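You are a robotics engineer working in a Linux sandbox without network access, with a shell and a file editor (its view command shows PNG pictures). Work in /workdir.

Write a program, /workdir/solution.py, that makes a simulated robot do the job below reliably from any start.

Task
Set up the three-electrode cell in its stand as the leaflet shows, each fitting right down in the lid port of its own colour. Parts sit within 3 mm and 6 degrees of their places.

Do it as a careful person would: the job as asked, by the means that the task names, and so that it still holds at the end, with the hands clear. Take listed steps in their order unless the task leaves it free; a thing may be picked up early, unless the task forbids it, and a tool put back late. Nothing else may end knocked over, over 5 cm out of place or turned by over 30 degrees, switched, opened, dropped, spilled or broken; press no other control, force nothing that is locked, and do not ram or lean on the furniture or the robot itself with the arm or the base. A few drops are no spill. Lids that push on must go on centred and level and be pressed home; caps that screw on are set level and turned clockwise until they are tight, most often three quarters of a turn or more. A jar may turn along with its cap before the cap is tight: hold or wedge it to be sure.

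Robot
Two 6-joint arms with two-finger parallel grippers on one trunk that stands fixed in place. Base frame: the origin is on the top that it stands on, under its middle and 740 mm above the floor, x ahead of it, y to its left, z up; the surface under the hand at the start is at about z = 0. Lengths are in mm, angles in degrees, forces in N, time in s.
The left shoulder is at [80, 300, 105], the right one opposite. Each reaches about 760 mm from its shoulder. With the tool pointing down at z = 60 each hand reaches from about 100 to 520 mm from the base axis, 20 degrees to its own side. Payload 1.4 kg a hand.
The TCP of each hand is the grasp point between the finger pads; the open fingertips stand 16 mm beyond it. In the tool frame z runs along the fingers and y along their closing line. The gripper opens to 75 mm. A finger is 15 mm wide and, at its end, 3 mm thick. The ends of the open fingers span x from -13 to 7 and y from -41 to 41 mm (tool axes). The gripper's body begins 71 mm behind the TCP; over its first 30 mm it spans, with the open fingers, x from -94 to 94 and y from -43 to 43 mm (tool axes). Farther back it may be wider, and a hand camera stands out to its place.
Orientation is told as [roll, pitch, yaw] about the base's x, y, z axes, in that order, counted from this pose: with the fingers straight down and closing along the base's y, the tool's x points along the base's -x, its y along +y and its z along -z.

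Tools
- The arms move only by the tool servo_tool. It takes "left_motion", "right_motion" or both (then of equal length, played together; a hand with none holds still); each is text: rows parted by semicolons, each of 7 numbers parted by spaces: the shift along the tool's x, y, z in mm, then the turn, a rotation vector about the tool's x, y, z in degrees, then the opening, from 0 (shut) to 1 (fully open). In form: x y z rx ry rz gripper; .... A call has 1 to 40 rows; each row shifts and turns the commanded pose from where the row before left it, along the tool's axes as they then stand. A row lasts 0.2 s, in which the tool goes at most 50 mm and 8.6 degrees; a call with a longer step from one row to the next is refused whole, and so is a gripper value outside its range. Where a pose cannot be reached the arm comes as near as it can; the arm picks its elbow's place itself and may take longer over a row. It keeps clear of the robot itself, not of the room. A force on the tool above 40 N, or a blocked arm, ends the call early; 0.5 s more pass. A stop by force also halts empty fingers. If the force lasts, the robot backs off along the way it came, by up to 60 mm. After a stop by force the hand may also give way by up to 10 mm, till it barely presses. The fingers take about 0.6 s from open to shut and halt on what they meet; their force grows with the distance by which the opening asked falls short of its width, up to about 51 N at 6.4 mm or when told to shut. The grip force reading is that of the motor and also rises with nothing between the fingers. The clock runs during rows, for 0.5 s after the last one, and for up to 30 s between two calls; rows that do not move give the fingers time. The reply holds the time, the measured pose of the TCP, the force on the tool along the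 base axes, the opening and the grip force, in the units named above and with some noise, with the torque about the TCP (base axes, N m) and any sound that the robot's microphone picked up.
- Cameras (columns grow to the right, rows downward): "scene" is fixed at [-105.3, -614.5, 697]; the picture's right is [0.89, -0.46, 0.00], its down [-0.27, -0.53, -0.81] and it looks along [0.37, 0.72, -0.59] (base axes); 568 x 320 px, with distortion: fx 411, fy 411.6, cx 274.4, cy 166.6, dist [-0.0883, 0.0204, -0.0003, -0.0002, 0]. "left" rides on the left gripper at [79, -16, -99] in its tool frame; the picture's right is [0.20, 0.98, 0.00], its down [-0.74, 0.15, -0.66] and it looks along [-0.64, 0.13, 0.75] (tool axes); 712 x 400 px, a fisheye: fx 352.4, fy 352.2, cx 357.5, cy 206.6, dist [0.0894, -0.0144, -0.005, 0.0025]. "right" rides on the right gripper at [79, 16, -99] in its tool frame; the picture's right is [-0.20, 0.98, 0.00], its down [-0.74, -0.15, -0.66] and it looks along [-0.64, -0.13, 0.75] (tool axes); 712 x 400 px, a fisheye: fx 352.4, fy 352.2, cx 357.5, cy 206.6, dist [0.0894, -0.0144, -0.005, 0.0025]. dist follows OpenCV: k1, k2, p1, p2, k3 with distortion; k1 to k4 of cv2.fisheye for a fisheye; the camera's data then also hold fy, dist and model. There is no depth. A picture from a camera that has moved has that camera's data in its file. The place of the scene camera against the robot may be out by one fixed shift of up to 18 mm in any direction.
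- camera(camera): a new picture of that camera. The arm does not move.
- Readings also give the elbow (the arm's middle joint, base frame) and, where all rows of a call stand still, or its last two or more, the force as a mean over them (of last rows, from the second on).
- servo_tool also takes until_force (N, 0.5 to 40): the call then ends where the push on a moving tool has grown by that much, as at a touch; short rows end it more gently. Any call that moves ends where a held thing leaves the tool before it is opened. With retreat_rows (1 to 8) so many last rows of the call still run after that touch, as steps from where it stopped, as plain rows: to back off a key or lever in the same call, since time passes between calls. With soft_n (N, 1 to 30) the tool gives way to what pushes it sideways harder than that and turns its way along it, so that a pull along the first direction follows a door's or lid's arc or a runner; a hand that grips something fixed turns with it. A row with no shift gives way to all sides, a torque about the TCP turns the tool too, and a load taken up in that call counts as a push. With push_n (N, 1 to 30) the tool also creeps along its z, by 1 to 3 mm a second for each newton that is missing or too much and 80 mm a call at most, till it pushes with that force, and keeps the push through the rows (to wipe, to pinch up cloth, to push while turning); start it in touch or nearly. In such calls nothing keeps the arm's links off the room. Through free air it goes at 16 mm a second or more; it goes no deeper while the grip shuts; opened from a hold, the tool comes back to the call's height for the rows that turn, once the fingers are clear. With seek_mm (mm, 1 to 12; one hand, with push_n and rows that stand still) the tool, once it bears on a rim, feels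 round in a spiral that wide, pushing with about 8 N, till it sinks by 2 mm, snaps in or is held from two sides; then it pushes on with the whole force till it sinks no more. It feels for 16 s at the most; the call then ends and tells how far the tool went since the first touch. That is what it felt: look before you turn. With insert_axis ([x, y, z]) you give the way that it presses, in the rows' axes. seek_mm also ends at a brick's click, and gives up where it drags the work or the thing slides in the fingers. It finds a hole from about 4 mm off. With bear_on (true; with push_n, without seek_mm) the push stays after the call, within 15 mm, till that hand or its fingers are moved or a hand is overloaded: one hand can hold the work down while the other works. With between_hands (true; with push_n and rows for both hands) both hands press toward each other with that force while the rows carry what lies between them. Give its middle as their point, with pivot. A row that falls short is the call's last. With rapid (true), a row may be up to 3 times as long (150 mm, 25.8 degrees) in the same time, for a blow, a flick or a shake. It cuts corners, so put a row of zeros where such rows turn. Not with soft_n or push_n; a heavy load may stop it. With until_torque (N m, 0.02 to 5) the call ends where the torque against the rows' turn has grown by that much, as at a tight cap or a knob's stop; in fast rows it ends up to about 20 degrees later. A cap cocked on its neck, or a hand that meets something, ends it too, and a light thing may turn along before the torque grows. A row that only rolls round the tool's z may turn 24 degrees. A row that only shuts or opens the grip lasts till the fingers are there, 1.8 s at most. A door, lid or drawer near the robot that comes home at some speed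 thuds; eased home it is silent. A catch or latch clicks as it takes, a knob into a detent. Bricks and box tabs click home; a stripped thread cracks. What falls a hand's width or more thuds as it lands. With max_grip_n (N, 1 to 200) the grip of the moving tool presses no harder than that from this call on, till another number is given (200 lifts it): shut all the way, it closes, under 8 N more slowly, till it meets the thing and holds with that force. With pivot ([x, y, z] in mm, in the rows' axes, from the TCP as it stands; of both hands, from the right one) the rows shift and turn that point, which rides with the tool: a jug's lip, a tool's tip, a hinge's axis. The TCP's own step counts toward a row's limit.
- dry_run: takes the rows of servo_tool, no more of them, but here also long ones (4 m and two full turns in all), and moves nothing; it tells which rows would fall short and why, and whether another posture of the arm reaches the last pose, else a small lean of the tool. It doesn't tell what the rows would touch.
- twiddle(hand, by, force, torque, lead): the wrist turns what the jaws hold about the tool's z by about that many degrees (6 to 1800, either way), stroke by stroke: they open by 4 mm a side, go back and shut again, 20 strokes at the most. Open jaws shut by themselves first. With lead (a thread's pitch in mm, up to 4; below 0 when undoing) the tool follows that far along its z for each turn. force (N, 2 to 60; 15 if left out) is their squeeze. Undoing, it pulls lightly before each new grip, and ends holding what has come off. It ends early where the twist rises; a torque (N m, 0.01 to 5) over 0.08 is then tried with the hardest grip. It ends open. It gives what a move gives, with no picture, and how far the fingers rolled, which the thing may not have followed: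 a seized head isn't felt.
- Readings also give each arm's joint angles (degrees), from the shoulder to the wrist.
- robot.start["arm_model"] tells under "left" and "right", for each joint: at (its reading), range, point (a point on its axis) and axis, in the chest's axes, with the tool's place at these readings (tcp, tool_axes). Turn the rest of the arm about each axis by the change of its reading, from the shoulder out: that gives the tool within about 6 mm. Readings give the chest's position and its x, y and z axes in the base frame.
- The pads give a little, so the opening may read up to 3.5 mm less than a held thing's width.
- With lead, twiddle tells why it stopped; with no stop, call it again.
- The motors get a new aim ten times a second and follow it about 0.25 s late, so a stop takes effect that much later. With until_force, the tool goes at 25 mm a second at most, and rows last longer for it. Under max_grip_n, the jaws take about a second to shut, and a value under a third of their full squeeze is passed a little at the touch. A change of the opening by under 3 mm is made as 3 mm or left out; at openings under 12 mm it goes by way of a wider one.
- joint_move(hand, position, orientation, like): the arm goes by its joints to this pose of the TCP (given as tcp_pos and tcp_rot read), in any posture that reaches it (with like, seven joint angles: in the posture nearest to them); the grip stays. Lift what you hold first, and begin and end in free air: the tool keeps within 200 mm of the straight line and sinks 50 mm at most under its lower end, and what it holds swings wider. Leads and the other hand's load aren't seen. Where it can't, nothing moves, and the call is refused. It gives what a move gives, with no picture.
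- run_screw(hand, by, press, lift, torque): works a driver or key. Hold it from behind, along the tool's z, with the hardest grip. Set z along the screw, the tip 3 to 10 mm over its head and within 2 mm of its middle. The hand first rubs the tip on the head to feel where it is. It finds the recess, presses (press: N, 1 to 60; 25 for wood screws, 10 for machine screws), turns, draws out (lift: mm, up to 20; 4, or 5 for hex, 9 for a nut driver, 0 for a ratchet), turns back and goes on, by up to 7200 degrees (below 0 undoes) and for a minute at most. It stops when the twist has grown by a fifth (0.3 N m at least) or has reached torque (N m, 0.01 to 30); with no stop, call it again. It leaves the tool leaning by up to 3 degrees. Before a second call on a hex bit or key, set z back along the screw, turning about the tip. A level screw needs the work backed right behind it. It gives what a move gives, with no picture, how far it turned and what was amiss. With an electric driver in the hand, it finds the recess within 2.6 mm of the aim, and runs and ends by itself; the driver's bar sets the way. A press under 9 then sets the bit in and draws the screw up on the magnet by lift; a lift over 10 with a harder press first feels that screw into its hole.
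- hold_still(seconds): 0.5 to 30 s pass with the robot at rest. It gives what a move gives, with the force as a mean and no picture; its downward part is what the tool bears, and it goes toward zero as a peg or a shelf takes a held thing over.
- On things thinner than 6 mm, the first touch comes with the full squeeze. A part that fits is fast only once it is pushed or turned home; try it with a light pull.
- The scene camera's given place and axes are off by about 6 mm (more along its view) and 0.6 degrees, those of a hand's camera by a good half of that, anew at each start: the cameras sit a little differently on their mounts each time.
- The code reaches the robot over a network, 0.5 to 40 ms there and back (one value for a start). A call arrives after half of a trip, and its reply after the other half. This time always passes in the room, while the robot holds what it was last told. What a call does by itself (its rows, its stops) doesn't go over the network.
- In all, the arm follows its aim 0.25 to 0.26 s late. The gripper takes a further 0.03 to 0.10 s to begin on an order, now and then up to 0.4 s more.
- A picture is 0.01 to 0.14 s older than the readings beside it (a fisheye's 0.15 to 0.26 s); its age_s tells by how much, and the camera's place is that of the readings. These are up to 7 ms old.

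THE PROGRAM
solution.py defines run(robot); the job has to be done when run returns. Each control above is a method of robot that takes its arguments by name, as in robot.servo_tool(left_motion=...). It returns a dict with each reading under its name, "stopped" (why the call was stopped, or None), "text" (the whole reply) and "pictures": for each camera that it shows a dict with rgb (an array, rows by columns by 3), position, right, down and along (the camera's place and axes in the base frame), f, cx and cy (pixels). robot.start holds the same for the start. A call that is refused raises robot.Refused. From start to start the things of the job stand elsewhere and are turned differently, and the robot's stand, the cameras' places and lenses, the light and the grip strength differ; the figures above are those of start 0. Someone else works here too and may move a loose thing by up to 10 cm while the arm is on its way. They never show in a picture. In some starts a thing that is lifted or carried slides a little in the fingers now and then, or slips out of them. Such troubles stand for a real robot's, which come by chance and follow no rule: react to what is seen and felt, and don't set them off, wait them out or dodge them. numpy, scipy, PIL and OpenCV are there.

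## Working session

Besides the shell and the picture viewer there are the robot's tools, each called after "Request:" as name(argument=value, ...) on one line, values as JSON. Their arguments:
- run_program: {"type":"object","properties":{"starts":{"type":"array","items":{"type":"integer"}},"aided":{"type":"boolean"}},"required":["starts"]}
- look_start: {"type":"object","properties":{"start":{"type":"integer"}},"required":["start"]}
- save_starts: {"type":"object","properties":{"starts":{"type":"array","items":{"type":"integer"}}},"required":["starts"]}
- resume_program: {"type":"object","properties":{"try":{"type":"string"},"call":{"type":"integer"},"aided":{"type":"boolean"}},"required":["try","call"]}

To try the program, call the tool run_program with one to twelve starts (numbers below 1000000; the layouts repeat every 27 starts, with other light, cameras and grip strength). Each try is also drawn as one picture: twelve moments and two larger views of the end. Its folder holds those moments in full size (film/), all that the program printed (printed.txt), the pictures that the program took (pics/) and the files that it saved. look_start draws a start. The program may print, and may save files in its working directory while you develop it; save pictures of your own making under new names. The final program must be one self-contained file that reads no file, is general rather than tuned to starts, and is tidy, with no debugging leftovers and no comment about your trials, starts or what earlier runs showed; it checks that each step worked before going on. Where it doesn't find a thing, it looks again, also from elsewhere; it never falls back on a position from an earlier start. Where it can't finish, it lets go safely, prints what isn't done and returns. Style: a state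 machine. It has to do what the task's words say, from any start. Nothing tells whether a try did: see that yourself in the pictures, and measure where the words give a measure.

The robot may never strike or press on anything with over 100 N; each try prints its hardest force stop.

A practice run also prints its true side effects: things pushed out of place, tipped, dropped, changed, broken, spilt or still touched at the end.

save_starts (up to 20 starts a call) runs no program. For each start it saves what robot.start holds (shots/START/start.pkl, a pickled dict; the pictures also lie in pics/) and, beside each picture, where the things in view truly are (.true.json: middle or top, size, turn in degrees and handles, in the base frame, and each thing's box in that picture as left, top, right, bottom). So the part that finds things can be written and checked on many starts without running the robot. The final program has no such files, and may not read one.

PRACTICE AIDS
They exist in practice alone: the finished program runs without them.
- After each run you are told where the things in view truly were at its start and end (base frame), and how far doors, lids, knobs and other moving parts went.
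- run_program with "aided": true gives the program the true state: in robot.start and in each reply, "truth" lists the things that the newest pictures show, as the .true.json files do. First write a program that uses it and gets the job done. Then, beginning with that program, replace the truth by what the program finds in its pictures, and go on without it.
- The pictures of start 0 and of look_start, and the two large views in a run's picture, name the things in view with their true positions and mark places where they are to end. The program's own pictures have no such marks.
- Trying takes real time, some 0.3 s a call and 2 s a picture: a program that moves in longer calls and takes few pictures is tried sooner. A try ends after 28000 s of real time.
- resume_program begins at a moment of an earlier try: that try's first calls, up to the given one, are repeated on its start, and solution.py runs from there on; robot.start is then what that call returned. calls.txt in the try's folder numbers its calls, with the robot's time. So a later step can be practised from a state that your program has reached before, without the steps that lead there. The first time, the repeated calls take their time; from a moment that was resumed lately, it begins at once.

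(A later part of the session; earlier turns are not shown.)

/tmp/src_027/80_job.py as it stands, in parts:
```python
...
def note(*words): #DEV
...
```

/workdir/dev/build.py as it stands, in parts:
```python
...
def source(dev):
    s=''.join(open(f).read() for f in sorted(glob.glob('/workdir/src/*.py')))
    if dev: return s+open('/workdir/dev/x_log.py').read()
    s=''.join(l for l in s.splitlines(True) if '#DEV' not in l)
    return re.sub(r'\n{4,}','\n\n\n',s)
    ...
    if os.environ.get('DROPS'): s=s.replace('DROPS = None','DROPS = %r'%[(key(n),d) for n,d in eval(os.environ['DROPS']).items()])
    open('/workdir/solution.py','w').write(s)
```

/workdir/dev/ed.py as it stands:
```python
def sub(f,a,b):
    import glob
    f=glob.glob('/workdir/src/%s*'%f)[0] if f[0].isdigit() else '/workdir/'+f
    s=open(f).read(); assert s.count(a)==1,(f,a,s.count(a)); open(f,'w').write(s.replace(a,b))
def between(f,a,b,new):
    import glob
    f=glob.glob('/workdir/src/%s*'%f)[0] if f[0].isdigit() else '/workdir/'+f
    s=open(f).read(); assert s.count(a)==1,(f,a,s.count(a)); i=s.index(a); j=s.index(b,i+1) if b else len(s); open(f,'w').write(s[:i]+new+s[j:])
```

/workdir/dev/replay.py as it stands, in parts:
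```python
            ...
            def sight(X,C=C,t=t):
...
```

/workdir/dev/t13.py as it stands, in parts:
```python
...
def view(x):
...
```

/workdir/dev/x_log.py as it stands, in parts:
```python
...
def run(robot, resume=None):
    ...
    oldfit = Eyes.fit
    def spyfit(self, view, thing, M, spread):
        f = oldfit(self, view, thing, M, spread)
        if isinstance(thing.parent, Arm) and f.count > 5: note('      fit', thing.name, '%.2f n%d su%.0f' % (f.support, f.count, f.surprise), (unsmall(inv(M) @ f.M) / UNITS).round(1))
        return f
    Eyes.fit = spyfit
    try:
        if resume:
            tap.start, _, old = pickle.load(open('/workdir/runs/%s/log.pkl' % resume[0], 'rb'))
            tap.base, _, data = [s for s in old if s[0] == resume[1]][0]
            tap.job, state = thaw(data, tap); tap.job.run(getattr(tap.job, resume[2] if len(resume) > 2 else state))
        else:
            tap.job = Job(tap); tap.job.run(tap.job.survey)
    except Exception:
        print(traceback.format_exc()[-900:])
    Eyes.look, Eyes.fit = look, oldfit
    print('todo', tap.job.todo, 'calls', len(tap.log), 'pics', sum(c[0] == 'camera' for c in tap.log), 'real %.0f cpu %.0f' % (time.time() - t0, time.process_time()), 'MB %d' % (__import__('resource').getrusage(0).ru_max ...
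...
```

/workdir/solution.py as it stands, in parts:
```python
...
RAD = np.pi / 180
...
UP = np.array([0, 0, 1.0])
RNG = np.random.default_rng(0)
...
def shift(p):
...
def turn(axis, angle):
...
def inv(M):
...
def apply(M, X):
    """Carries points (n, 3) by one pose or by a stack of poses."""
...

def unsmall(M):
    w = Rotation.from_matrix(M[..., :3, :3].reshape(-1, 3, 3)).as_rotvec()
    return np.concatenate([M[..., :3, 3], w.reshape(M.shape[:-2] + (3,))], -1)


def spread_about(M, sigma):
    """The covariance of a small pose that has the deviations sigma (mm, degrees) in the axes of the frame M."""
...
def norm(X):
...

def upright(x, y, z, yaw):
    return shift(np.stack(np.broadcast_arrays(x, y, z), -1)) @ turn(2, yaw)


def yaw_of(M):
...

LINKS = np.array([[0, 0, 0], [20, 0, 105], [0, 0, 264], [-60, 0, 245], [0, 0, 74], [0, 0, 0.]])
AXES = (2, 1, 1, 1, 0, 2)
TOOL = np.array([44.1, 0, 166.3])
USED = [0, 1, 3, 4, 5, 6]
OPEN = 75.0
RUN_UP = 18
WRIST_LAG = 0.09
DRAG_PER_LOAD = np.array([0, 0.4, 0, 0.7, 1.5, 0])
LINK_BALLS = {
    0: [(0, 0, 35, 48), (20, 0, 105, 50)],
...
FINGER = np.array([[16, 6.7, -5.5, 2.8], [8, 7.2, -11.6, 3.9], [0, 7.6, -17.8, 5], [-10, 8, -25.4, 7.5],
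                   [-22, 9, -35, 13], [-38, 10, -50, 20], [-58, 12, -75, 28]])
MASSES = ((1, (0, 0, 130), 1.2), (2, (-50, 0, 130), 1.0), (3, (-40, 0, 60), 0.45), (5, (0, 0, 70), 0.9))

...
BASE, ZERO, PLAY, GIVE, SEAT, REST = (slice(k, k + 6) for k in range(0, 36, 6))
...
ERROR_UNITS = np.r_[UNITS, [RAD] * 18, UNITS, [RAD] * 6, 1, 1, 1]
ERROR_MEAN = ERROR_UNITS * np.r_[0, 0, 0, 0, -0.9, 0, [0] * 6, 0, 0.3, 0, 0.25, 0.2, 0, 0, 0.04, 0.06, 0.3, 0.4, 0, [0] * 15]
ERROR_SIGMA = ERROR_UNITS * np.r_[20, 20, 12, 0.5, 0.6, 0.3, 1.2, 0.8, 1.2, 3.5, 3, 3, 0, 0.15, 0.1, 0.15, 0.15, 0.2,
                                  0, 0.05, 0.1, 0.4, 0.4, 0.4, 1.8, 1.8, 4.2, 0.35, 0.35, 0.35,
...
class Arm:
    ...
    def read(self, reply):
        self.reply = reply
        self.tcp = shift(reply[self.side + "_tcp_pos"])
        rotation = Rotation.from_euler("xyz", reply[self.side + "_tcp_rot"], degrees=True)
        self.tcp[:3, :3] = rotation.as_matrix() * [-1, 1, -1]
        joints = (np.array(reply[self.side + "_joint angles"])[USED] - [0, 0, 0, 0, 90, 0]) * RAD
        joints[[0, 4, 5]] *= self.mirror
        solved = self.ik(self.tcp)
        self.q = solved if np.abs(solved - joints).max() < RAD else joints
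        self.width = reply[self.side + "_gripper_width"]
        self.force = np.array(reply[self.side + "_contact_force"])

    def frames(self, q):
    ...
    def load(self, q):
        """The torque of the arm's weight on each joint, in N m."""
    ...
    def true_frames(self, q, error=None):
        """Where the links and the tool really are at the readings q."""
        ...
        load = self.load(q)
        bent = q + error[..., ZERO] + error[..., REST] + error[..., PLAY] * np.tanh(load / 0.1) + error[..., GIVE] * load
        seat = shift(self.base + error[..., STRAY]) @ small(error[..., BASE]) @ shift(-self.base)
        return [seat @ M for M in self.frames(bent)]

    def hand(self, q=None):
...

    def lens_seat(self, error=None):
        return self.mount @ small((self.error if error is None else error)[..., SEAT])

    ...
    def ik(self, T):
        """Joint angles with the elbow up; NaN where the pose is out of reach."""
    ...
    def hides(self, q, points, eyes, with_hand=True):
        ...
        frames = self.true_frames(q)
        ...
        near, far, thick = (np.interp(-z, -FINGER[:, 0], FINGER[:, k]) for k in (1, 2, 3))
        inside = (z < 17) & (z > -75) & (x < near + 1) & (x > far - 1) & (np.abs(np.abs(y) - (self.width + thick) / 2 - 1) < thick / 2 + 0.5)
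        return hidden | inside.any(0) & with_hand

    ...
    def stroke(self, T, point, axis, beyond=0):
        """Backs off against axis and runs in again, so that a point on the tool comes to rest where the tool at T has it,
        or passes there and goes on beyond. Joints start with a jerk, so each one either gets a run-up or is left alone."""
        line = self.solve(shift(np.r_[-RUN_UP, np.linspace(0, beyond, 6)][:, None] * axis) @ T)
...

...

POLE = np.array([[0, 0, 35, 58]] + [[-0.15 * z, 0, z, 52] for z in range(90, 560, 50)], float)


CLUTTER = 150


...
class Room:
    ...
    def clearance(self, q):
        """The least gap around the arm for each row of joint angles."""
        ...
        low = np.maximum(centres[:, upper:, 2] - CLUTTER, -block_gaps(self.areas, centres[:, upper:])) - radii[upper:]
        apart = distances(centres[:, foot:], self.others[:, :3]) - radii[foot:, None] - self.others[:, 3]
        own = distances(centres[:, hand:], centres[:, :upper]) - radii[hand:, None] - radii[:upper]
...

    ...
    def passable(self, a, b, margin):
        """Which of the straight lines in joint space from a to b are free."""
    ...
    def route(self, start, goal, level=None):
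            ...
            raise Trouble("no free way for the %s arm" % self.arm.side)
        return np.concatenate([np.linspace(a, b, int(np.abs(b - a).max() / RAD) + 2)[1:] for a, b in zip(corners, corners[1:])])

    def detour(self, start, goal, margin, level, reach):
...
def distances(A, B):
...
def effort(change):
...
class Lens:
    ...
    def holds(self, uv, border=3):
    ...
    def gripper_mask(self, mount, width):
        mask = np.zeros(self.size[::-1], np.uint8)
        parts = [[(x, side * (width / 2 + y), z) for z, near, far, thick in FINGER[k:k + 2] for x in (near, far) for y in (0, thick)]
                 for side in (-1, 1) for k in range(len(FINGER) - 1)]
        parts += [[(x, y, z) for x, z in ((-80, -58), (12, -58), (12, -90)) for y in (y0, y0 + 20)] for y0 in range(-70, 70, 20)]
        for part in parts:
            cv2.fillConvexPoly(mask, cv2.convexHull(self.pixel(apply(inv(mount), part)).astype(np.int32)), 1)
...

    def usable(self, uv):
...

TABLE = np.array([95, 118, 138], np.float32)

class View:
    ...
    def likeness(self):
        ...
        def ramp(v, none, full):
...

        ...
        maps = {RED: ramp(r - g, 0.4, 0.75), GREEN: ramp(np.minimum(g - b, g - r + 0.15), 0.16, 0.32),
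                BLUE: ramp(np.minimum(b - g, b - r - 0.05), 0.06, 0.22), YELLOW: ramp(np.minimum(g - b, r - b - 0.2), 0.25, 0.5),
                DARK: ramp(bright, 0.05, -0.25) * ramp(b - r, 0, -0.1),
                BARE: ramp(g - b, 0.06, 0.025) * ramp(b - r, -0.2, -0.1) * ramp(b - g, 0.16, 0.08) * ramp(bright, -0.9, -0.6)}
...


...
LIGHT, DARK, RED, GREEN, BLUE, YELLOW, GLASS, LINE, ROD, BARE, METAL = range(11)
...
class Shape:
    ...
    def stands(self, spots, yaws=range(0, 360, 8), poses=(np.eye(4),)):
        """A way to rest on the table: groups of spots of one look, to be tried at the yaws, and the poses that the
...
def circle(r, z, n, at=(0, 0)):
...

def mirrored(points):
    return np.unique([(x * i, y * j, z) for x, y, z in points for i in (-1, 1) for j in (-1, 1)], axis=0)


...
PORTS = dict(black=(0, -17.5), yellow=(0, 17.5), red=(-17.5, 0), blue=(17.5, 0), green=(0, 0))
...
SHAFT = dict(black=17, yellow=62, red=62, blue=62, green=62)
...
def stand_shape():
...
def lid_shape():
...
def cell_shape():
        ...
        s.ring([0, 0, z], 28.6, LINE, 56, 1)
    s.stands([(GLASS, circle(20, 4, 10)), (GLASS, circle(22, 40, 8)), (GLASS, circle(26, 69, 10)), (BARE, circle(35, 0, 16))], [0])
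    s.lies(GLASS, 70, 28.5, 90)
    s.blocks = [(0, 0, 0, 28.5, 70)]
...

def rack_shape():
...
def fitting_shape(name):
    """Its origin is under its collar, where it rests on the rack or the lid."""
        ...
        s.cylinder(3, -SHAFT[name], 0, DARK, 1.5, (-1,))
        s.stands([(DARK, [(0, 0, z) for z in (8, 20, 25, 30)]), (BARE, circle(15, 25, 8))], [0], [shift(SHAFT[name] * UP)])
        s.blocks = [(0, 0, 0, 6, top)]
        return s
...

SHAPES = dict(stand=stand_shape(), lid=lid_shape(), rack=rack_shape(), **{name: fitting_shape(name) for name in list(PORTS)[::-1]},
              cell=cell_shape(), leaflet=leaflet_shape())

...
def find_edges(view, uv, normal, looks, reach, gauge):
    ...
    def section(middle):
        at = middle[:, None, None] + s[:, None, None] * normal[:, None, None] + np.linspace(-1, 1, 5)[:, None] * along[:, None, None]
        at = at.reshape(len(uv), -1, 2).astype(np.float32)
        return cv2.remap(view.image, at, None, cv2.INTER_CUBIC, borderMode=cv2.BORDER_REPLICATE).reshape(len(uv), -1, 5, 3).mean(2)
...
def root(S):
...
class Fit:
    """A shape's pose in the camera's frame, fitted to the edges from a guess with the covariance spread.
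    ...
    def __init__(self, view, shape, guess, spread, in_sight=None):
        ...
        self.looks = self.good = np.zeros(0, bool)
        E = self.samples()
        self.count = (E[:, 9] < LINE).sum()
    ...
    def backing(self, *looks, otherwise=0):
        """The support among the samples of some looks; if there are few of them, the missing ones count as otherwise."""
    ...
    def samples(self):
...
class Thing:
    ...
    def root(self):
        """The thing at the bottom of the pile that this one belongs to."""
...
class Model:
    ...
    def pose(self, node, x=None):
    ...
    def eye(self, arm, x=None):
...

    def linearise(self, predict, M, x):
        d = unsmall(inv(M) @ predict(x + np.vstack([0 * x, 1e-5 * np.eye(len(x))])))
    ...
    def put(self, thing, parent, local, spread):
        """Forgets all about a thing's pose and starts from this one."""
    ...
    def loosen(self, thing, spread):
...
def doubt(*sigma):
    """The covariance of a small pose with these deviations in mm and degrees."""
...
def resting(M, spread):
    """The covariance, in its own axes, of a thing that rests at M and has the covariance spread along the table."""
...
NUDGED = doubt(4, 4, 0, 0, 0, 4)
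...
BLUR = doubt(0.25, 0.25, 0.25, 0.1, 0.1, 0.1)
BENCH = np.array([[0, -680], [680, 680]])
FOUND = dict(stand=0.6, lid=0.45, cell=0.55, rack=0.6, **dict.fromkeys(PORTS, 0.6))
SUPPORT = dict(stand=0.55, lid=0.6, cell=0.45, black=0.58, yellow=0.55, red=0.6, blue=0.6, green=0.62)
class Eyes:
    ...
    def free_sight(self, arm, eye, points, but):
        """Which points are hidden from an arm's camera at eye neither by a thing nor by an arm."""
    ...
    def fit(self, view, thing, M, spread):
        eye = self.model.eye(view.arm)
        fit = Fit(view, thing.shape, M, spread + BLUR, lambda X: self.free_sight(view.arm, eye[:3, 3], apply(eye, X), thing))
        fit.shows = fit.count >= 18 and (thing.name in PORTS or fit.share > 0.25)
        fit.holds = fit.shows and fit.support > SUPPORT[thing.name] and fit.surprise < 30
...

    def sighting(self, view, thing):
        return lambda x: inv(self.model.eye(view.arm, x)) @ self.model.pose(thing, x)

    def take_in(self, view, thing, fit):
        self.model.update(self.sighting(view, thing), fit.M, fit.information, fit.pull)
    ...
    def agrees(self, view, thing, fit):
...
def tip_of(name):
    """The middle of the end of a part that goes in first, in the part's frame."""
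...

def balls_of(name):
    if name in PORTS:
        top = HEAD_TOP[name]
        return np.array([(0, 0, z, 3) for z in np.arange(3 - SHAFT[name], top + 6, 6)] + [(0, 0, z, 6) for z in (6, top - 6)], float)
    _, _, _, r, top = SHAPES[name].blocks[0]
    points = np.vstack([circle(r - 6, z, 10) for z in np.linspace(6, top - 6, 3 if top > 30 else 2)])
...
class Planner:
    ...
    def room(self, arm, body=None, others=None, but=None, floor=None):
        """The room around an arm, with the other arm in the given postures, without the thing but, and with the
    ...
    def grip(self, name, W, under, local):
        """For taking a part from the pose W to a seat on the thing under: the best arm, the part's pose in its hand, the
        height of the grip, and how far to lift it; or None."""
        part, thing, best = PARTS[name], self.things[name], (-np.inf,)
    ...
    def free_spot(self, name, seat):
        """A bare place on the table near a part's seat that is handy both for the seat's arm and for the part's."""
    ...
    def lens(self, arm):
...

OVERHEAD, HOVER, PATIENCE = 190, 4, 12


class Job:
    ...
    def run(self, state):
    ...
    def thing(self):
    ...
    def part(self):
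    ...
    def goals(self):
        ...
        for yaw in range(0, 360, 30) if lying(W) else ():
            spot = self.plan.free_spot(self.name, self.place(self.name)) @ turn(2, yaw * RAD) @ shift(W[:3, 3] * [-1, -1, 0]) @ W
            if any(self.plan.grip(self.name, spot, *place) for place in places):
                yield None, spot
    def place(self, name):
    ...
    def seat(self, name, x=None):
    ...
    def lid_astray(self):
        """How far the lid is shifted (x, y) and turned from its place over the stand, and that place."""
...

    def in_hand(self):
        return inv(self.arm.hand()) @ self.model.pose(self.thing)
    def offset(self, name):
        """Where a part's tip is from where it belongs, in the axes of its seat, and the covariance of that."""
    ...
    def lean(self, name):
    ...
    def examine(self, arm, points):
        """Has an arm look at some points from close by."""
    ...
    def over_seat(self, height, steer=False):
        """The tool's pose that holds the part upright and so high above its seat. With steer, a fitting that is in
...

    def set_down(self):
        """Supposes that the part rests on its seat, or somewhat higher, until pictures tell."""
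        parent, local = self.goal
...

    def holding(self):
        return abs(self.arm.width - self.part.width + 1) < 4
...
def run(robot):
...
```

```bash
cd /workdir; cat > /tmp/e.py <<'EOF'
import sys,glob; sys.path.insert(0,'/workdir/dev')
from ed import *
NEW={
('20',29):'''ERROR_MEAN = ERROR_UNITS * np.r_[0, 0, 0, 0, -0.9, 0, [0] * 6, 0, 0.3, 0, 0.25, 0.2, 0,
                                 0, 0.04, 0.06, 0.3, 0.4, 0, [0] * 15]''',
('20',94):'''        bent = q + error[..., ZERO] + error[..., REST]
        bent = bent + error[..., PLAY] * np.tanh(load / 0.1) + error[..., GIVE] * load''',
('20',164):'''        inside = (z < 17) & (z > -75) & (x < near + 1) & (x > far - 1)
        inside &= np.abs(np.abs(y) - (self.width + thick) / 2 - 1) < thick / 2 + 0.5''',
('20',191):'''        """Rows along a dense line of joint angles at speed (mm/s), easing in and out, with dwell more at each point."""''',
('20',246):'''        """Backs off against axis and runs in again, so that a point on the tool comes to rest where the tool at T has
        it, or passes there and goes on beyond. Joints start with a jerk, so each gets a run-up or is left alone."""''',
('20',247):None,
('30',55):'''        other = self.others[len(POLE):]
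        return (distances(centres, other[:, :3]) - radii[:, None] - other[:, 3]).min((1, 2))''',
('30',78):'''        return np.concatenate([np.linspace(a, b, int(np.abs(b - a).max() / RAD) + 2)[1:]
                               for a, b in zip(corners, corners[1:])])''',
('30',81):'''        """The corners of a free way over one or two stops, or None. They lie near its ends or stray by about reach."""''',
('30',89):'''            yaws = yaw_of(T) - yaw_of(level) + RNG.normal(0, 0.15, n)
            stops = arm.ik(shift(places) @ turn(2, yaws) @ shift(-level[:3, 3]) @ level)''',
('30',95):'''        leave = stops[self.passable(start[None], stops, margin)]
        arrive = stops[self.passable(stops, goal[None], margin)]''',
('40',19):'''        bent = t * (1 + t2 * (k[0] + t2 * (k[1] + t2 * (k[2] + t2 * k[3]))))
        return X[..., :2] * (bent / r)[..., None] * self.f + self.c''',
('40',34):'''        parts = [[(x, side * (width / 2 + y), z)
                  for z, near, far, thick in FINGER[k:k + 2] for x in (near, far) for y in (0, thick)]''',
('40',36):'''        parts += [[(x, y, z) for x, z in ((-80, -58), (12, -58), (12, -90)) for y in (y0, y0 + 20)]
                  for y0 in range(-70, 70, 20)]''',
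('40',100):'''                BLUE: ramp(np.minimum(b - g, b - r - 0.05), 0.06, 0.22),
                YELLOW: ramp(np.minimum(g - b, r - b - 0.2), 0.25, 0.5),''',
('40',102):'''                BARE: (ramp(g - b, 0.06, 0.025) * ramp(b - r, -0.2, -0.1) * ramp(b - g, 0.16, 0.08)
                       * ramp(bright, -0.9, -0.6))}''',
('40',106):'''        maps[GLASS] = (plain * ramp(g - b, 0.015, 0.06) * ramp(bright, -0.3, -0.1) * ramp(bright, 0.5, 0.3)
                       * ramp(b - r, -0.32, -0.22))''',
('45',30):'''        poses = upright(0, 0, r, [0, np.pi]) @ turn(1, lean * RAD) @ shift([0, 0, -length / 2])
        self.stands(spots, range(0, 180, 8), poses)''',
('45',70):'''        outline = (one * two < 0) & (np.minimum(abs(one), abs(two)) > 0.03)
        shows = np.where(E[:, 16] > 0, outline, (one > 0.1) & (two > 0.1))''',
('45',74):'''            grazing = np.arccos(np.minimum(r / (norm(eye[:2]) + 1e-6), 1))
            a = np.arctan2(eye[1], eye[0]) + np.repeat([1, -1], len(self.sides)) * grazing''',
('45',109):'''# The fittings in the leaflet's order: their ports on the lid, their slots along the rack, their looks, and their
# lengths above and below the collar.''',
('45',157):'''    s.stands([(GLASS, circle(20, 4, 10)), (GLASS, circle(22, 40, 8)), (GLASS, circle(26, 69, 10)),
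              (BARE, circle(35, 0, 16))], [0])''',
('45',192):'''        s.stands([(DARK, [(0, 0, z) for z in (8, 20, 25, 30)]), (BARE, circle(15, 25, 8))],
                 [0], [shift(SHAFT[name] * UP)])''',
('45',217):'''SHAPES = dict(stand=stand_shape(), lid=lid_shape(), rack=rack_shape(),
              **{name: fitting_shape(name) for name in list(PORTS)[::-1]},''',
('50',19):'''        at = middle[:, None, None] + s[:, None, None] * normal[:, None, None]
        at = at + np.linspace(-1, 1, 5)[:, None] * along[:, None, None]''',
('50',21):'''        colours = cv2.remap(view.image, at, None, cv2.INTER_CUBIC, borderMode=cv2.BORDER_REPLICATE)
        return colours.reshape(len(uv), -1, 5, 3).mean(2)''',
('50',27):'''    ridge, step = level[:, 3:-3] - (level[:, :-6] + level[:, 6:]) / 2, level[:, 2:-4] - level[:, 4:-2]
    strength = np.where((looks == LINE)[:, None], ridge, step)''',
('50',63):'''        slopes = view.slope(blur).reshape(-1, 6)[at[..., 1] * view.lens.size[0] + at[..., 0]]
        slope = np.einsum("kni,ni->kn", slopes, weight)''',
('50',119):'''        """The support among the samples of some looks; if they are few, the missing ones count as otherwise."""''',
('60',110):'''        fit = Fit(view, thing.shape, M, spread + BLUR,
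                  lambda X: self.free_sight(view.arm, eye[:3, 3], apply(eye, X), thing))''',
('60',165):'''                    # The stand looks much the same both ways round, so it keeps the way that it had.
                    about = thing.name == "stand" and was is not None and pose[:2, 0] @ was[:2, 0] < 0''',
('60',173):'''        fits = [(fit, W) for fit, W in fits if fit.holds]
        fits.sort(key=lambda pair: -pair[0].support - pair[0].backing(LINE, ROD))''',
('70',40):'''        return np.array([(0, 0, z, 3) for z in np.arange(3 - SHAFT[name], top + 6, 6)]
                        + [(0, 0, z, 6) for z in (6, top - 6)], float)''',
('70',101):'''            roomy = 1.5 * np.minimum(gap, 10) + 0.6 * np.minimum(clear[top], 22)
            merit[ok] = np.where(gap > 1.5, roomy + ease, -np.inf)''',
('70',106):'''        """For taking a part from the pose W to a seat on the thing under: the best arm, the part's pose in its hand,
        the height of the grip, and how far to lift it; or None."""''',
('70',107):None,
('80',65):'''            spot = self.plan.free_spot(self.name, self.place(self.name))
            spot = spot @ turn(2, yaw * RAD) @ shift(W[:3, 3] * [-1, -1, 0]) @ W''',
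('80',192):'''        tip = apply(self.in_hand(), [tip_of(self.name)])[0]
        self.arm.stroke(self.over_seat(self.part.depth + HOVER), tip, -UP, beyond)''',
('80',195):'''        """Allows for the play of the cell and of the parts in their seats, after one of them was touched."""''',
('80',208):'''        clear = self.plan.room(arm, others=[]).clearance(postures)
        merit = np.minimum(heights - least, 0) + np.minimum(clear, 12) - heights / 1000''',
('80',222):'''                edge = [(x, 57 * side, 8) for x in (0, -60, 60)]
                self.examine(arm, apply(self.model.pose(self.things["stand"]), edge))''',
('80',231):'''            pose = local @ self.twist if self.name == "lid" else local
            self.model.put(self.thing, None, pose, resting(local, NUDGED))''',
('80',239):'''        turned = name in ("lid", "blue") and abs(self.lid_astray()[1]) >= 4.5 * RAD
        return offset[2] < 2 and self.lean(name) < 4 and not turned''',
('80',263):'''        """Takes up the next part and decides how to grip it. If no grip gets it to its place, it is parked first."""''',
('80',503):'''                points = apply(self.seat(self.name), circle(8, self.part.grips[0][0], 4))
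                seen = self.examine(watcher, points).get(self.name)''',
}
for f in sorted(glob.glob('/workdir/src/*.py')):
    k=f.split('/')[-1][:2]; L=open(f).read().split('\n')
    L=[NEW.get((k,i+1),l) for i,l in enumerate(L)]
    open(f,'w').write('\n'.join(l for l in L if l is not None))
sub('20','''        self.reply = reply
''','''        self.reply = reply #DEV
''')
sub('20','''        self.force = np.array(reply[self.side + "_contact_force"])
''','''        self.force = np.array(reply[self.side + "_contact_force"]) #DEV
''')
import re
def doc(f,head,text):
    p=glob.glob('/workdir/src/%s*'%f)[0]; s=open(p).read()
    m=list(re.finditer(r'^( *)def %s.*:\n'%re.escape(head),s,re.M)); assert len(m)==1,(head,len(m)); m=m[0]
    open(p,'w').write(s[:m.end()]+m.group(1)+'    """'+text+'"""\n'+s[m.end():])
doc('10','unsmall(','The shift and the rotation vector of a pose.')
doc('10','upright(','A pose that is turned about the vertical only.')
doc('20','read(','Takes over the readings of a reply.')
doc('20','hand(','Where the tool really is, now or at the readings q.')
doc('20','lens_seat(',"The camera's pose in the tool frame.")
doc('30','distances(','The distances between all points of A and all points of B.')
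doc('30','effort(','The size of a change of posture, in which the wrist counts for less.')
doc('40','usable(','Which pixels are in the picture and not hidden by the gripper.')
doc('45','mirrored(','Points together with their mirror images in x and in y.')
doc('50','root(','A square root of a covariance.')
doc('50','samples(',"The shape's edge samples that are in sight.")
doc('55','pose(','The pose of a thing or of a tool in the base frame, for the state x or a stack of states.')
doc('55','eye(',"The pose of an arm's camera in the base frame.")
doc('55','linearise(','How far predict(x) is from M, as a small pose, and how that changes with x.')
doc('55','loosen(',"Adds to the covariance of a thing's pose.")
doc('60','fit(','Fits a thing from the guess M, and notes whether enough of it shows and whether the fit holds.')
doc('60','sighting(',"A thing's pose in the camera's frame, as a function of the state.")
doc('60','take_in(','Updates the model by a fit.')
doc('60','agrees(','Whether a fit agrees with where the thing is thought to be.')
doc('70','balls_of(','A part as balls (x, y, z, radius) in its own frame.')
doc('80','place(','The pose in which a part belongs at the end.')
doc('80','seat(',"The pose that a part is bound for: its place or, for the present part, its goal.")
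doc('80','in_hand(',"The part's pose in the tool frame.")
doc('80','lean(','By how many degrees a part leans in its seat.')
doc('80','holding(','Whether the jaws stand as wide as the part.')
sub('80','''OVERHEAD, HOVER, PATIENCE = 190, 4, 12
''','''OVERHEAD = 190  # The height from which a hand first looks down on a part.
HOVER = 4  # How far over its seat the tip of a part is centred.
PATIENCE = 12  # After so many setbacks with one part, the job is given up.
''')
sub('30','''POLE = np.array([[0, 0, 35, 58]] + [[-0.15 * z, 0, z, 52] for z in range(90, 560, 50)], float)


CLUTTER = 150
''','''POLE = np.array([[0, 0, 35, 58]] + [[-0.15 * z, 0, z, 52] for z in range(90, 560, 50)], float)
CLUTTER = 150  # The height of whatever else may stand on the table.
''')
sub('20','''LINKS = np.array(''','''# From each joint to the next, the joints' axes, and which of the seven readings they are.
LINKS = np.array(''')
sub('20','''TOOL = np.array([44.1, 0, 166.3])
USED = [0, 1, 3, 4, 5, 6]
''','''USED = [0, 1, 3, 4, 5, 6]
TOOL = np.array([44.1, 0, 166.3])
''')
sub('20','''LINK_BALLS = {''','''# The links as balls: x, y, z, radius.
LINK_BALLS = {''')
sub('20','''MASSES = (''','''# Link, centre and mass in kg.
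MASSES = (''')
sub('40','''TABLE = np.array([95, 118, 138], np.float32)''','''TABLE = np.array([95, 118, 138], np.float32)  # The colour that the table is given in every picture.''')
sub('60','''FOUND = dict(''','''# The score at which a thing counts as spotted, and the support at which its fit holds.
FOUND = dict(''')
EOF
python3 /tmp/e.py; python3 dev/build.py final; awk 'length>120' solution.py; cat > dev/same.py <<'EOF'
"""replays a logged run with the FINAL build and compares the commands"""
import sys,pickle,importlib.util,numpy as np,time
spec=importlib.util.spec_from_file_location('solution','/workdir/solution.py'); S=importlib.util.module_from_spec(spec); spec.loader.exec_module(S)
start,(base,log),_=pickle.load(open('/workdir/runs/%s/log.pkl'%sys.argv[1],'rb'))
class Done(BaseException): pass
class R:
    class Refused(Exception): pass
    k=0
    def __getattr__(s,name):
        def call(**kw):
            n,k,r=log[R.k]; R.k+=1
            if n!=name or k!=kw:
                try: d=max(np.abs(np.array(k[x].replace(';',' ').split(),float)-np.array(kw[x].replace(';',' ').split(),float)).max() for x in k if 'motion' in x)
                except Exception: d=99
                if d>0.05: print('differs at',R.k,d); raise Done
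            return r
        return call
r=R(); r.start=start
try: S.run(r)
except Done: pass
print(sys.argv[1],R.k,'of',len(log))
EOF
(python3 dev/same.py 025_start2009 & python3 dev/same.py 026_start2021; wait)
```

```text
differs at 17 0.05149999999999988
026_start2021 17 of 331
Setback: the right arm stopped short (out of reach).
Setback: the right arm stopped short (stopped in row 7 (right hand): the held thing left the tool; the commanded pose is now the measured one).
Setback: the cell is not where it was.
differs at 36 0.726
025_start2009 36 of 329
```

```bash
cd /workdir; sed -i "s#'/workdir/solution.py'#(sys.argv[2:] or ['/workdir/solution.py'])[0]#" dev/same.py; (python3 dev/same.py 025_start2009 /tmp/final_027.py & python3 dev/same.py 026_start2021 /tmp/final_027.py; wait)
```

```text
differs at 17 0.05149999999999988
026_start2021 17 of 331
Setback: the right arm stopped short (out of reach).
Setback: the right arm stopped short (stopped in row 7 (right hand): the held thing left the tool; the commanded pose is now the measured one).
Setback: the cell is not where it was.
differs at 36 0.726
025_start2009 36 of 329
```

```bash
cd /workdir; cat > dev/same2.py <<'EOF'
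import sys,pickle,importlib.util,hashlib
spec=importlib.util.spec_from_file_location('solution',sys.argv[2]); S=importlib.util.module_from_spec(spec); spec.loader.exec_module(S)
start,(base,log),_=pickle.load(open('/workdir/runs/%s/log.pkl'%sys.argv[1],'rb'))
class Done(BaseException): pass
out=[]
class R:
    class Refused(Exception): pass
    def __getattr__(s,name):
        def call(**kw):
            n,k,r=log[len(out)]; out.append(kw)
            if n!=name or k.keys()!=kw.keys() or k.get('camera')!=kw.get('camera'): raise Done
            return r
        return call
r=R(); r.start=start
try: S.run(r)
except Done: pass
print(sys.argv[1:],len(out),'of',len(log),hashlib.md5(repr(out).encode()).hexdigest())
EOF
for r in 026_start2022 025_start2009; do (python3 dev/same2.py $r /tmp/final_027.py | tail -1 & python3 dev/same2.py $r solution.py | tail -1; wait); done
```

```text
['026_start2022', '/tmp/final_027.py'] 111 of 208 096f34ffb6be1d8ede5a09a1ecc64be2
['026_start2022', 'solution.py'] 111 of 208 096f34ffb6be1d8ede5a09a1ecc64be2
['025_start2009', '/tmp/final_027.py'] 88 of 329 869ac10c5b33fca2a1f645c267fd5e4f
['025_start2009', 'solution.py'] 88 of 329 869ac10c5b33fca2a1f645c267fd5e4f
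```

```bash
cd /workdir; awk '/# ---- states/{f=1} f' solution.py | sed -n '1,235p'; grep -n -i -E "dev|debug|trial|start [0-9]|todo:|open\(|pickle|truth" solution.py | head
```

```text
    # ---- states

    def survey(self):
        """Folds both arms up and finds the stand, the parts and the leaflet."""
        for arm in self.arms:
            arm.opening = 0
            outward = -arm.mirror * arm.q[0]
            arm.follow(np.vstack([np.linspace(arm.q, self.rest(arm, outward, 300), 20),
                                  np.linspace(self.rest(arm, outward, 300), self.rest(arm, outward), 20)]), 150)
        for outward in (-40, 10, -15, -65):
            for arm in self.arms:
                missing = any(self.things[name].lost for name in FOUND) or not self.eyes.oriented(arm)
                if self.eyes.leaflet_score < 0.82 or missing and outward in (-40, 10):
                    self.visit(arm, [self.rest(arm, outward * RAD, 190, 16)])
                    self.eyes.look(arm)
        self.search(FOUND)
        return self.choose

    def choose(self):
        """Takes up the next part and decides how to grip it. If no grip gets it to its place, it is parked first."""
        if not self.todo:
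            return self.inspect
        if self.setbacks >= PATIENCE:
            return self.finish
        self.name = self.todo[0]
        self.search({"stand", self.thing.root().name})
        if self.name == "lid":
            self.read_label()
        for self.goal in self.goals():
            grip = self.plan.grip(self.name, self.model.pose(self.thing), *self.goal)
            if grip:
                break
        else:
            self.setbacks += 3
            raise Trouble("no hand can carry the %s to its place" % self.name)
        self.setbacks += self.parking
        self.arm, self.hold, self.height, self.rise = grip
        return self.approach

    def approach(self):
        """Brings the open hand up to the part, checking from above and from close by that it is still there."""
        arm, was, seen = self.arm, self.model.pose(self.thing), {}
        arm.opening = self.part.openings[0] / OPEN
        low = stand_off(self.name)
        high = OVERHEAD - (was @ inv(self.hold))[2, 3]
        for lifts in np.arange(high, low + 25, -15), [low]:
            grip = self.model.pose(self.thing) @ inv(self.hold)
            postures = arm.solve(shift(np.outer(lifts, UP)) @ grip)
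            postures = postures[arm.spare(postures) > 1]
            if len(postures):
                self.give_way(arm.other, arm.solve(np.array([grip, shift([0, 0, self.rise]) @ grip])))
                self.travel(arm, postures[0])
                seen = self.eyes.look(arm)
                moved = unsmall(inv(was) @ self.model.pose(self.thing)) / UNITS
                if norm(moved[:3]) > 12 or (self.name != "cell" and abs(moved[5]) > 8):
                    self.setbacks += 1
                    return self.choose
        self.plan.tried.append(self.hold)
        if seen.get(self.name):
            return self.grasp
        if self.thing.parent is None or not seen.get(self.thing.root().name):
            self.lose(self.thing.root())
        self.setbacks += 1
        return self.retrieve

    def grasp(self):
        """Slides the jaws round the part, centres them and shuts them."""
        arm, part = self.arm, self.part
        grip = self.model.pose(self.thing) @ inv(self.hold)
        point = apply(self.hold, [(0, 0, self.height)])
        arm.slide(grip, 45)
        for attempt in range(5):
            miss = apply(inv(arm.hand()) @ grip, point)[0] - point[0]
            if abs(miss[1]) < (0.9 if self.name in PORTS else 1.5) and norm(miss) < 2.2 + 0.4 * attempt:
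                break
            if attempt and norm(miss) > 9:
                raise Trouble("something is in the way of the jaws")
            arm.stroke(grip, point[0], -UP)
        hold, under = self.in_hand(), self.thing.parent
        self.origin = under, inv(self.model.pose(under)) @ self.model.pose(self.thing)
        arm.grip(0, part.force)
        if not self.holding():
            raise Trouble("the jaws did not shut on the %s" % self.name)
        if under:
            self.model.loosen(self.thing.root(), doubt(0.7, 0.7, 0, 0, 0, 0.4))
        centre = shift([0, 0, self.height])
        askew = unsmall(hold @ inv(self.hold))
        hold = hold @ centre
        hold[1, 3], hold[:3, :3] = 0, (turn(1, askew[4]) @ self.hold)[:3, :3]
        pivot = shift(hold[:3, 3])
        hold = hold @ inv(centre)
        self.model.put(self.thing, arm, hold, spread_about(inv(hold) @ pivot, np.array([1.2, 0.25, 1.2, 0.5, 1.2, 0.5]))
                       + doubt(0, 0, 0, 0, 0, 2))
        return self.lift

    def lift(self):
        """Draws the part straight up and checks that it came along."""
        self.arm.slide(shift([0, 0, self.rise]) @ self.arm.hand(), 40)
        if not self.holding():
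            raise Trouble("the %s slipped out of the jaws" % self.name)
        return self.carry

    def carry(self):
        """Brings the part over its seat and checks there that both are as thought. If it cannot be set down there as it
        is held, it goes to a parking place or back to where it came from."""
        arm = self.arm
        if not self.parking:
            self.search(["stand"])
        for self.goal in self.goal, self.parking_place(), self.origin:
            self.plan.open_up(self.model.pose(self.thing)[:3, 3], self.seat(self.name)[:3, 3])
            self.twist, self.rise = self.plan.setting(arm, self.name, self.seat(self.name), self.goal[0])
            if self.twist is not None:
                break
            self.setbacks += 1
        else:
            self.sink_hand(arm)
            return self.retrieve
        was, column = self.seat(self.name), self.column()
        self.give_way(arm.other, column)
        self.travel(arm, column[0], arm.hand())
        if not self.holding():
            raise Trouble("the %s slipped out of the jaws" % self.name)
        self.model.loosen(self.thing, self.model.slack(self.thing) / 10)
        seen = self.eyes.look(arm)
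        seen.update({name: True for name, shown in self.watch(column).items() if shown})
        if not (self.parking or seen.get("stand") or seen.get(self.part.parent)):
            self.lose(self.things["stand"])
        if norm((self.seat(self.name) - was)[:3, 3]) > 12:
            self.setbacks += 1
            return self.carry
        if not (self.parking or seen.get(self.name)):
            raise Trouble("the %s does not show in the jaws" % self.name)
        return self.align if self.goal[0] else self.lower

    def align(self):
        """Lowers the part to just over its seat and centres it there, seen from two sides."""
        arm, leeway = self.arm, 1.3 if self.name == "cell" else 1
        arm.slide(self.over_seat(self.part.depth + HOVER + 3), 40)
        self.watch(None, again=True)
        mouth = apply(self.seat(self.name), [tip_of(self.name) + self.part.depth * UP])
        if self.plan.lens(arm).shows(self.model.eye(arm), mouth, 5, 480)[0]:
            self.eyes.look(arm)
        for _ in range(2):
            offset, spread = self.offset(self.name)
            if spread[0, 0] + spread[1, 1] < (0.5 * leeway) ** 2:
                break
            self.watch(self.column())
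        for _ in range(3):
            for _ in range(3):
                self.run_in()
                offset = self.offset(self.name)[0]
                if norm(offset[:2]) < 0.8 * leeway or offset[2] < self.part.depth - 2:
                    break
            self.watch(None, again=True)
            offset, spread = self.offset(self.name)
            if offset[2] < self.part.depth - 2.5 and norm(offset[:2]) < 2:
                return self.lower
            if norm(offset[:2]) < 1.1 * leeway and self.lean(self.name) < 2:
                break
        return self.enter

    def enter(self):
        """Runs the part into the mouth of its seat and checks that it has gone in."""
        self.run_in(HOVER + 7.4)
        self.model.loosen(self.thing, self.model.slack(self.thing) / 4)
        self.disturb()
        self.watch(None, again=True)
        offset = self.offset(self.name)[0]
        if offset[2] > self.part.depth - 3 or not self.holding():
            raise Trouble("the %s did not go in" % self.name)
        return self.lower

    def lower(self):
        """Lowers the part all the way, and again if it stays high or has left the lid out of place."""
        for attempt in range(4):
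            if attempt or self.offset(self.name)[0][2] > 20:
                self.arm.slide(self.over_seat(min(12, self.part.depth - 4), True), 30, free=False)
            self.arm.slide(self.over_seat(-min(attempt, 2), True), 25, free=False)
            self.disturb()
            self.watch(None, again=True)
            moved, turned, _ = self.lid_astray()
            astray = norm(moved) > 1.4 if self.name == "green" else self.name != "cell" and abs(turned) > 2.6 * RAD
            if self.offset(self.name)[0][2] < 2.5 and (self.parking or not astray):
                break
        return self.release

    def release(self):
        """Opens the jaws and draws the hand straight up."""
        self.arm.grip(self.part.openings[1])
        self.set_down()
        self.raise_hand(self.arm, stand_off(self.name))
        self.disturb()
        return self.choose if self.parking else self.check

    def check(self):
        """Looks whether the part sits right down in its seat, and if it seems not to, again from elsewhere."""
        seen = self.eyes.look(self.arm).get(self.name)
        for attempt in range(3):
            if attempt:
                self.set_down()
            seen = self.watch([self.arm.q] * 2, again=not attempt).get(self.name) or seen and not attempt
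            if seen and self.sits(self.name):
                self.todo.remove(self.name)
                self.setbacks, self.plan.tried = 0, []
                return self.choose
        raise Trouble("the %s does not sit right" % self.name)

    def inspect(self):
        """Looks over the finished cell, from several sides if need be. Fittings that are amiss are put in once more."""
        self.inspections += 1
        amiss = list(PARTS)[1:]
        for arm in self.arms * 2:
            if amiss:
                for name in amiss:
                    self.model.loosen(self.things[name], doubt(0, 0, 1.5, 0, 0, 0))
                seen = self.examine(arm, apply(self.seat("lid"), circle(22, LID_TOP, 6)))
                amiss = [name for name in amiss if seen.get(name) is False or not self.sits(name)]
        self.todo = amiss
        return self.choose if amiss and "lid" not in amiss and self.inspections < 2 else self.finish

    def recover(self):
        """Gets the hand clear after a setback and goes back to the step that makes up for it."""
        if self.arm is None:
            return self.survey if self.setbacks < PATIENCE / 2 else self.finish
        if self.thing.parent is not self.arm:
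            self.arm.grip(max(self.arm.width, self.part.openings[1]))
            self.raise_hand(self.arm, 25)
            return self.choose
        if not self.holding():
            return self.retrieve
        if not self.parking and (self.setbacks % 5 == 0 or self.setbacks >= PATIENCE):
            self.goal = self.parking_place()
        self.raise_hand(self.arm, 15)
        return self.carry

73:    """The covariance of a small pose that has the deviations sigma (mm, degrees) in the axes of the frame M."""
1147:    """The covariance of a small pose with these deviations in mm and degrees."""
1775:            if name not in self.todo:
1845:        if not self.todo:
```

```bash
cd /workdir; cat > /tmp/e.py <<'EOF'
import sys; sys.path.insert(0,'/workdir/dev')
from ed import *
sub('80','''            offset, spread = self.offset(self.name)
            note("offset", offset.round(2), np.sqrt(np.diag(spread)).round(2), "lean %.1f" % self.lean(self.name)) #DEV
            if spread''','''            spread = self.offset(self.name)[1]
            note("offset", self.offset(self.name)[0].round(2), np.sqrt(np.diag(spread)).round(2), "lean %.1f" % self.lean(self.name)) #DEV
            if spread''')
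sub('80','''            offset, spread = self.offset(self.name)
            note("offset", offset.round(2), np.sqrt(np.diag(spread)).round(2), "lean %.1f" % self.lean(self.name)) #DEV
''','''            offset = self.offset(self.name)[0]
            note("offset", offset.round(2), "lean %.1f" % self.lean(self.name)) #DEV
''')
between('80','''        centre = shift([0, 0, self.height])
''','''        return self.lift
''','''        self.take_hold(hold)
''')
sub('80','''    def set_down(self):
''','''    def take_hold(self, hold):
        """Supposes that the jaws have centred the part, which had the pose hold in them, and squared it to their pads."""
        centre = shift([0, 0, self.height])
        askew = unsmall(hold @ inv(self.hold))
        hold = hold @ centre
        hold[1, 3], hold[:3, :3] = 0, (turn(1, askew[4]) @ self.hold)[:3, :3]
        pivot = shift(hold[:3, 3])
        hold = hold @ inv(centre)
        spread = spread_about(inv(hold) @ pivot, np.array([1.2, 0.25, 1.2, 0.5, 1.2, 0.5])) + doubt(0, 0, 0, 0, 0, 2)
        self.model.put(self.thing, self.arm, hold, spread)

    def set_down(self):
''')
sub('80','''"""Supposes that the jaws have centred the part, which had the pose hold in them, and squared it to their pads."""''','''"""Supposes that the jaws have centred the part, which had the pose hold in them, and set it square."""''')
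EOF
python3 /tmp/e.py; python3 dev/build.py final; awk 'length>120' solution.py; python3 dev/same2.py 026_start2022 solution.py | tail -1; md5sum solution.py; cp solution.py /tmp/final_028.py
```

```text
['026_start2022', 'solution.py'] 111 of 208 096f34ffb6be1d8ede5a09a1ecc64be2
87e980af1b0a1b5a74cc3fa1200915ec  solution.py
```

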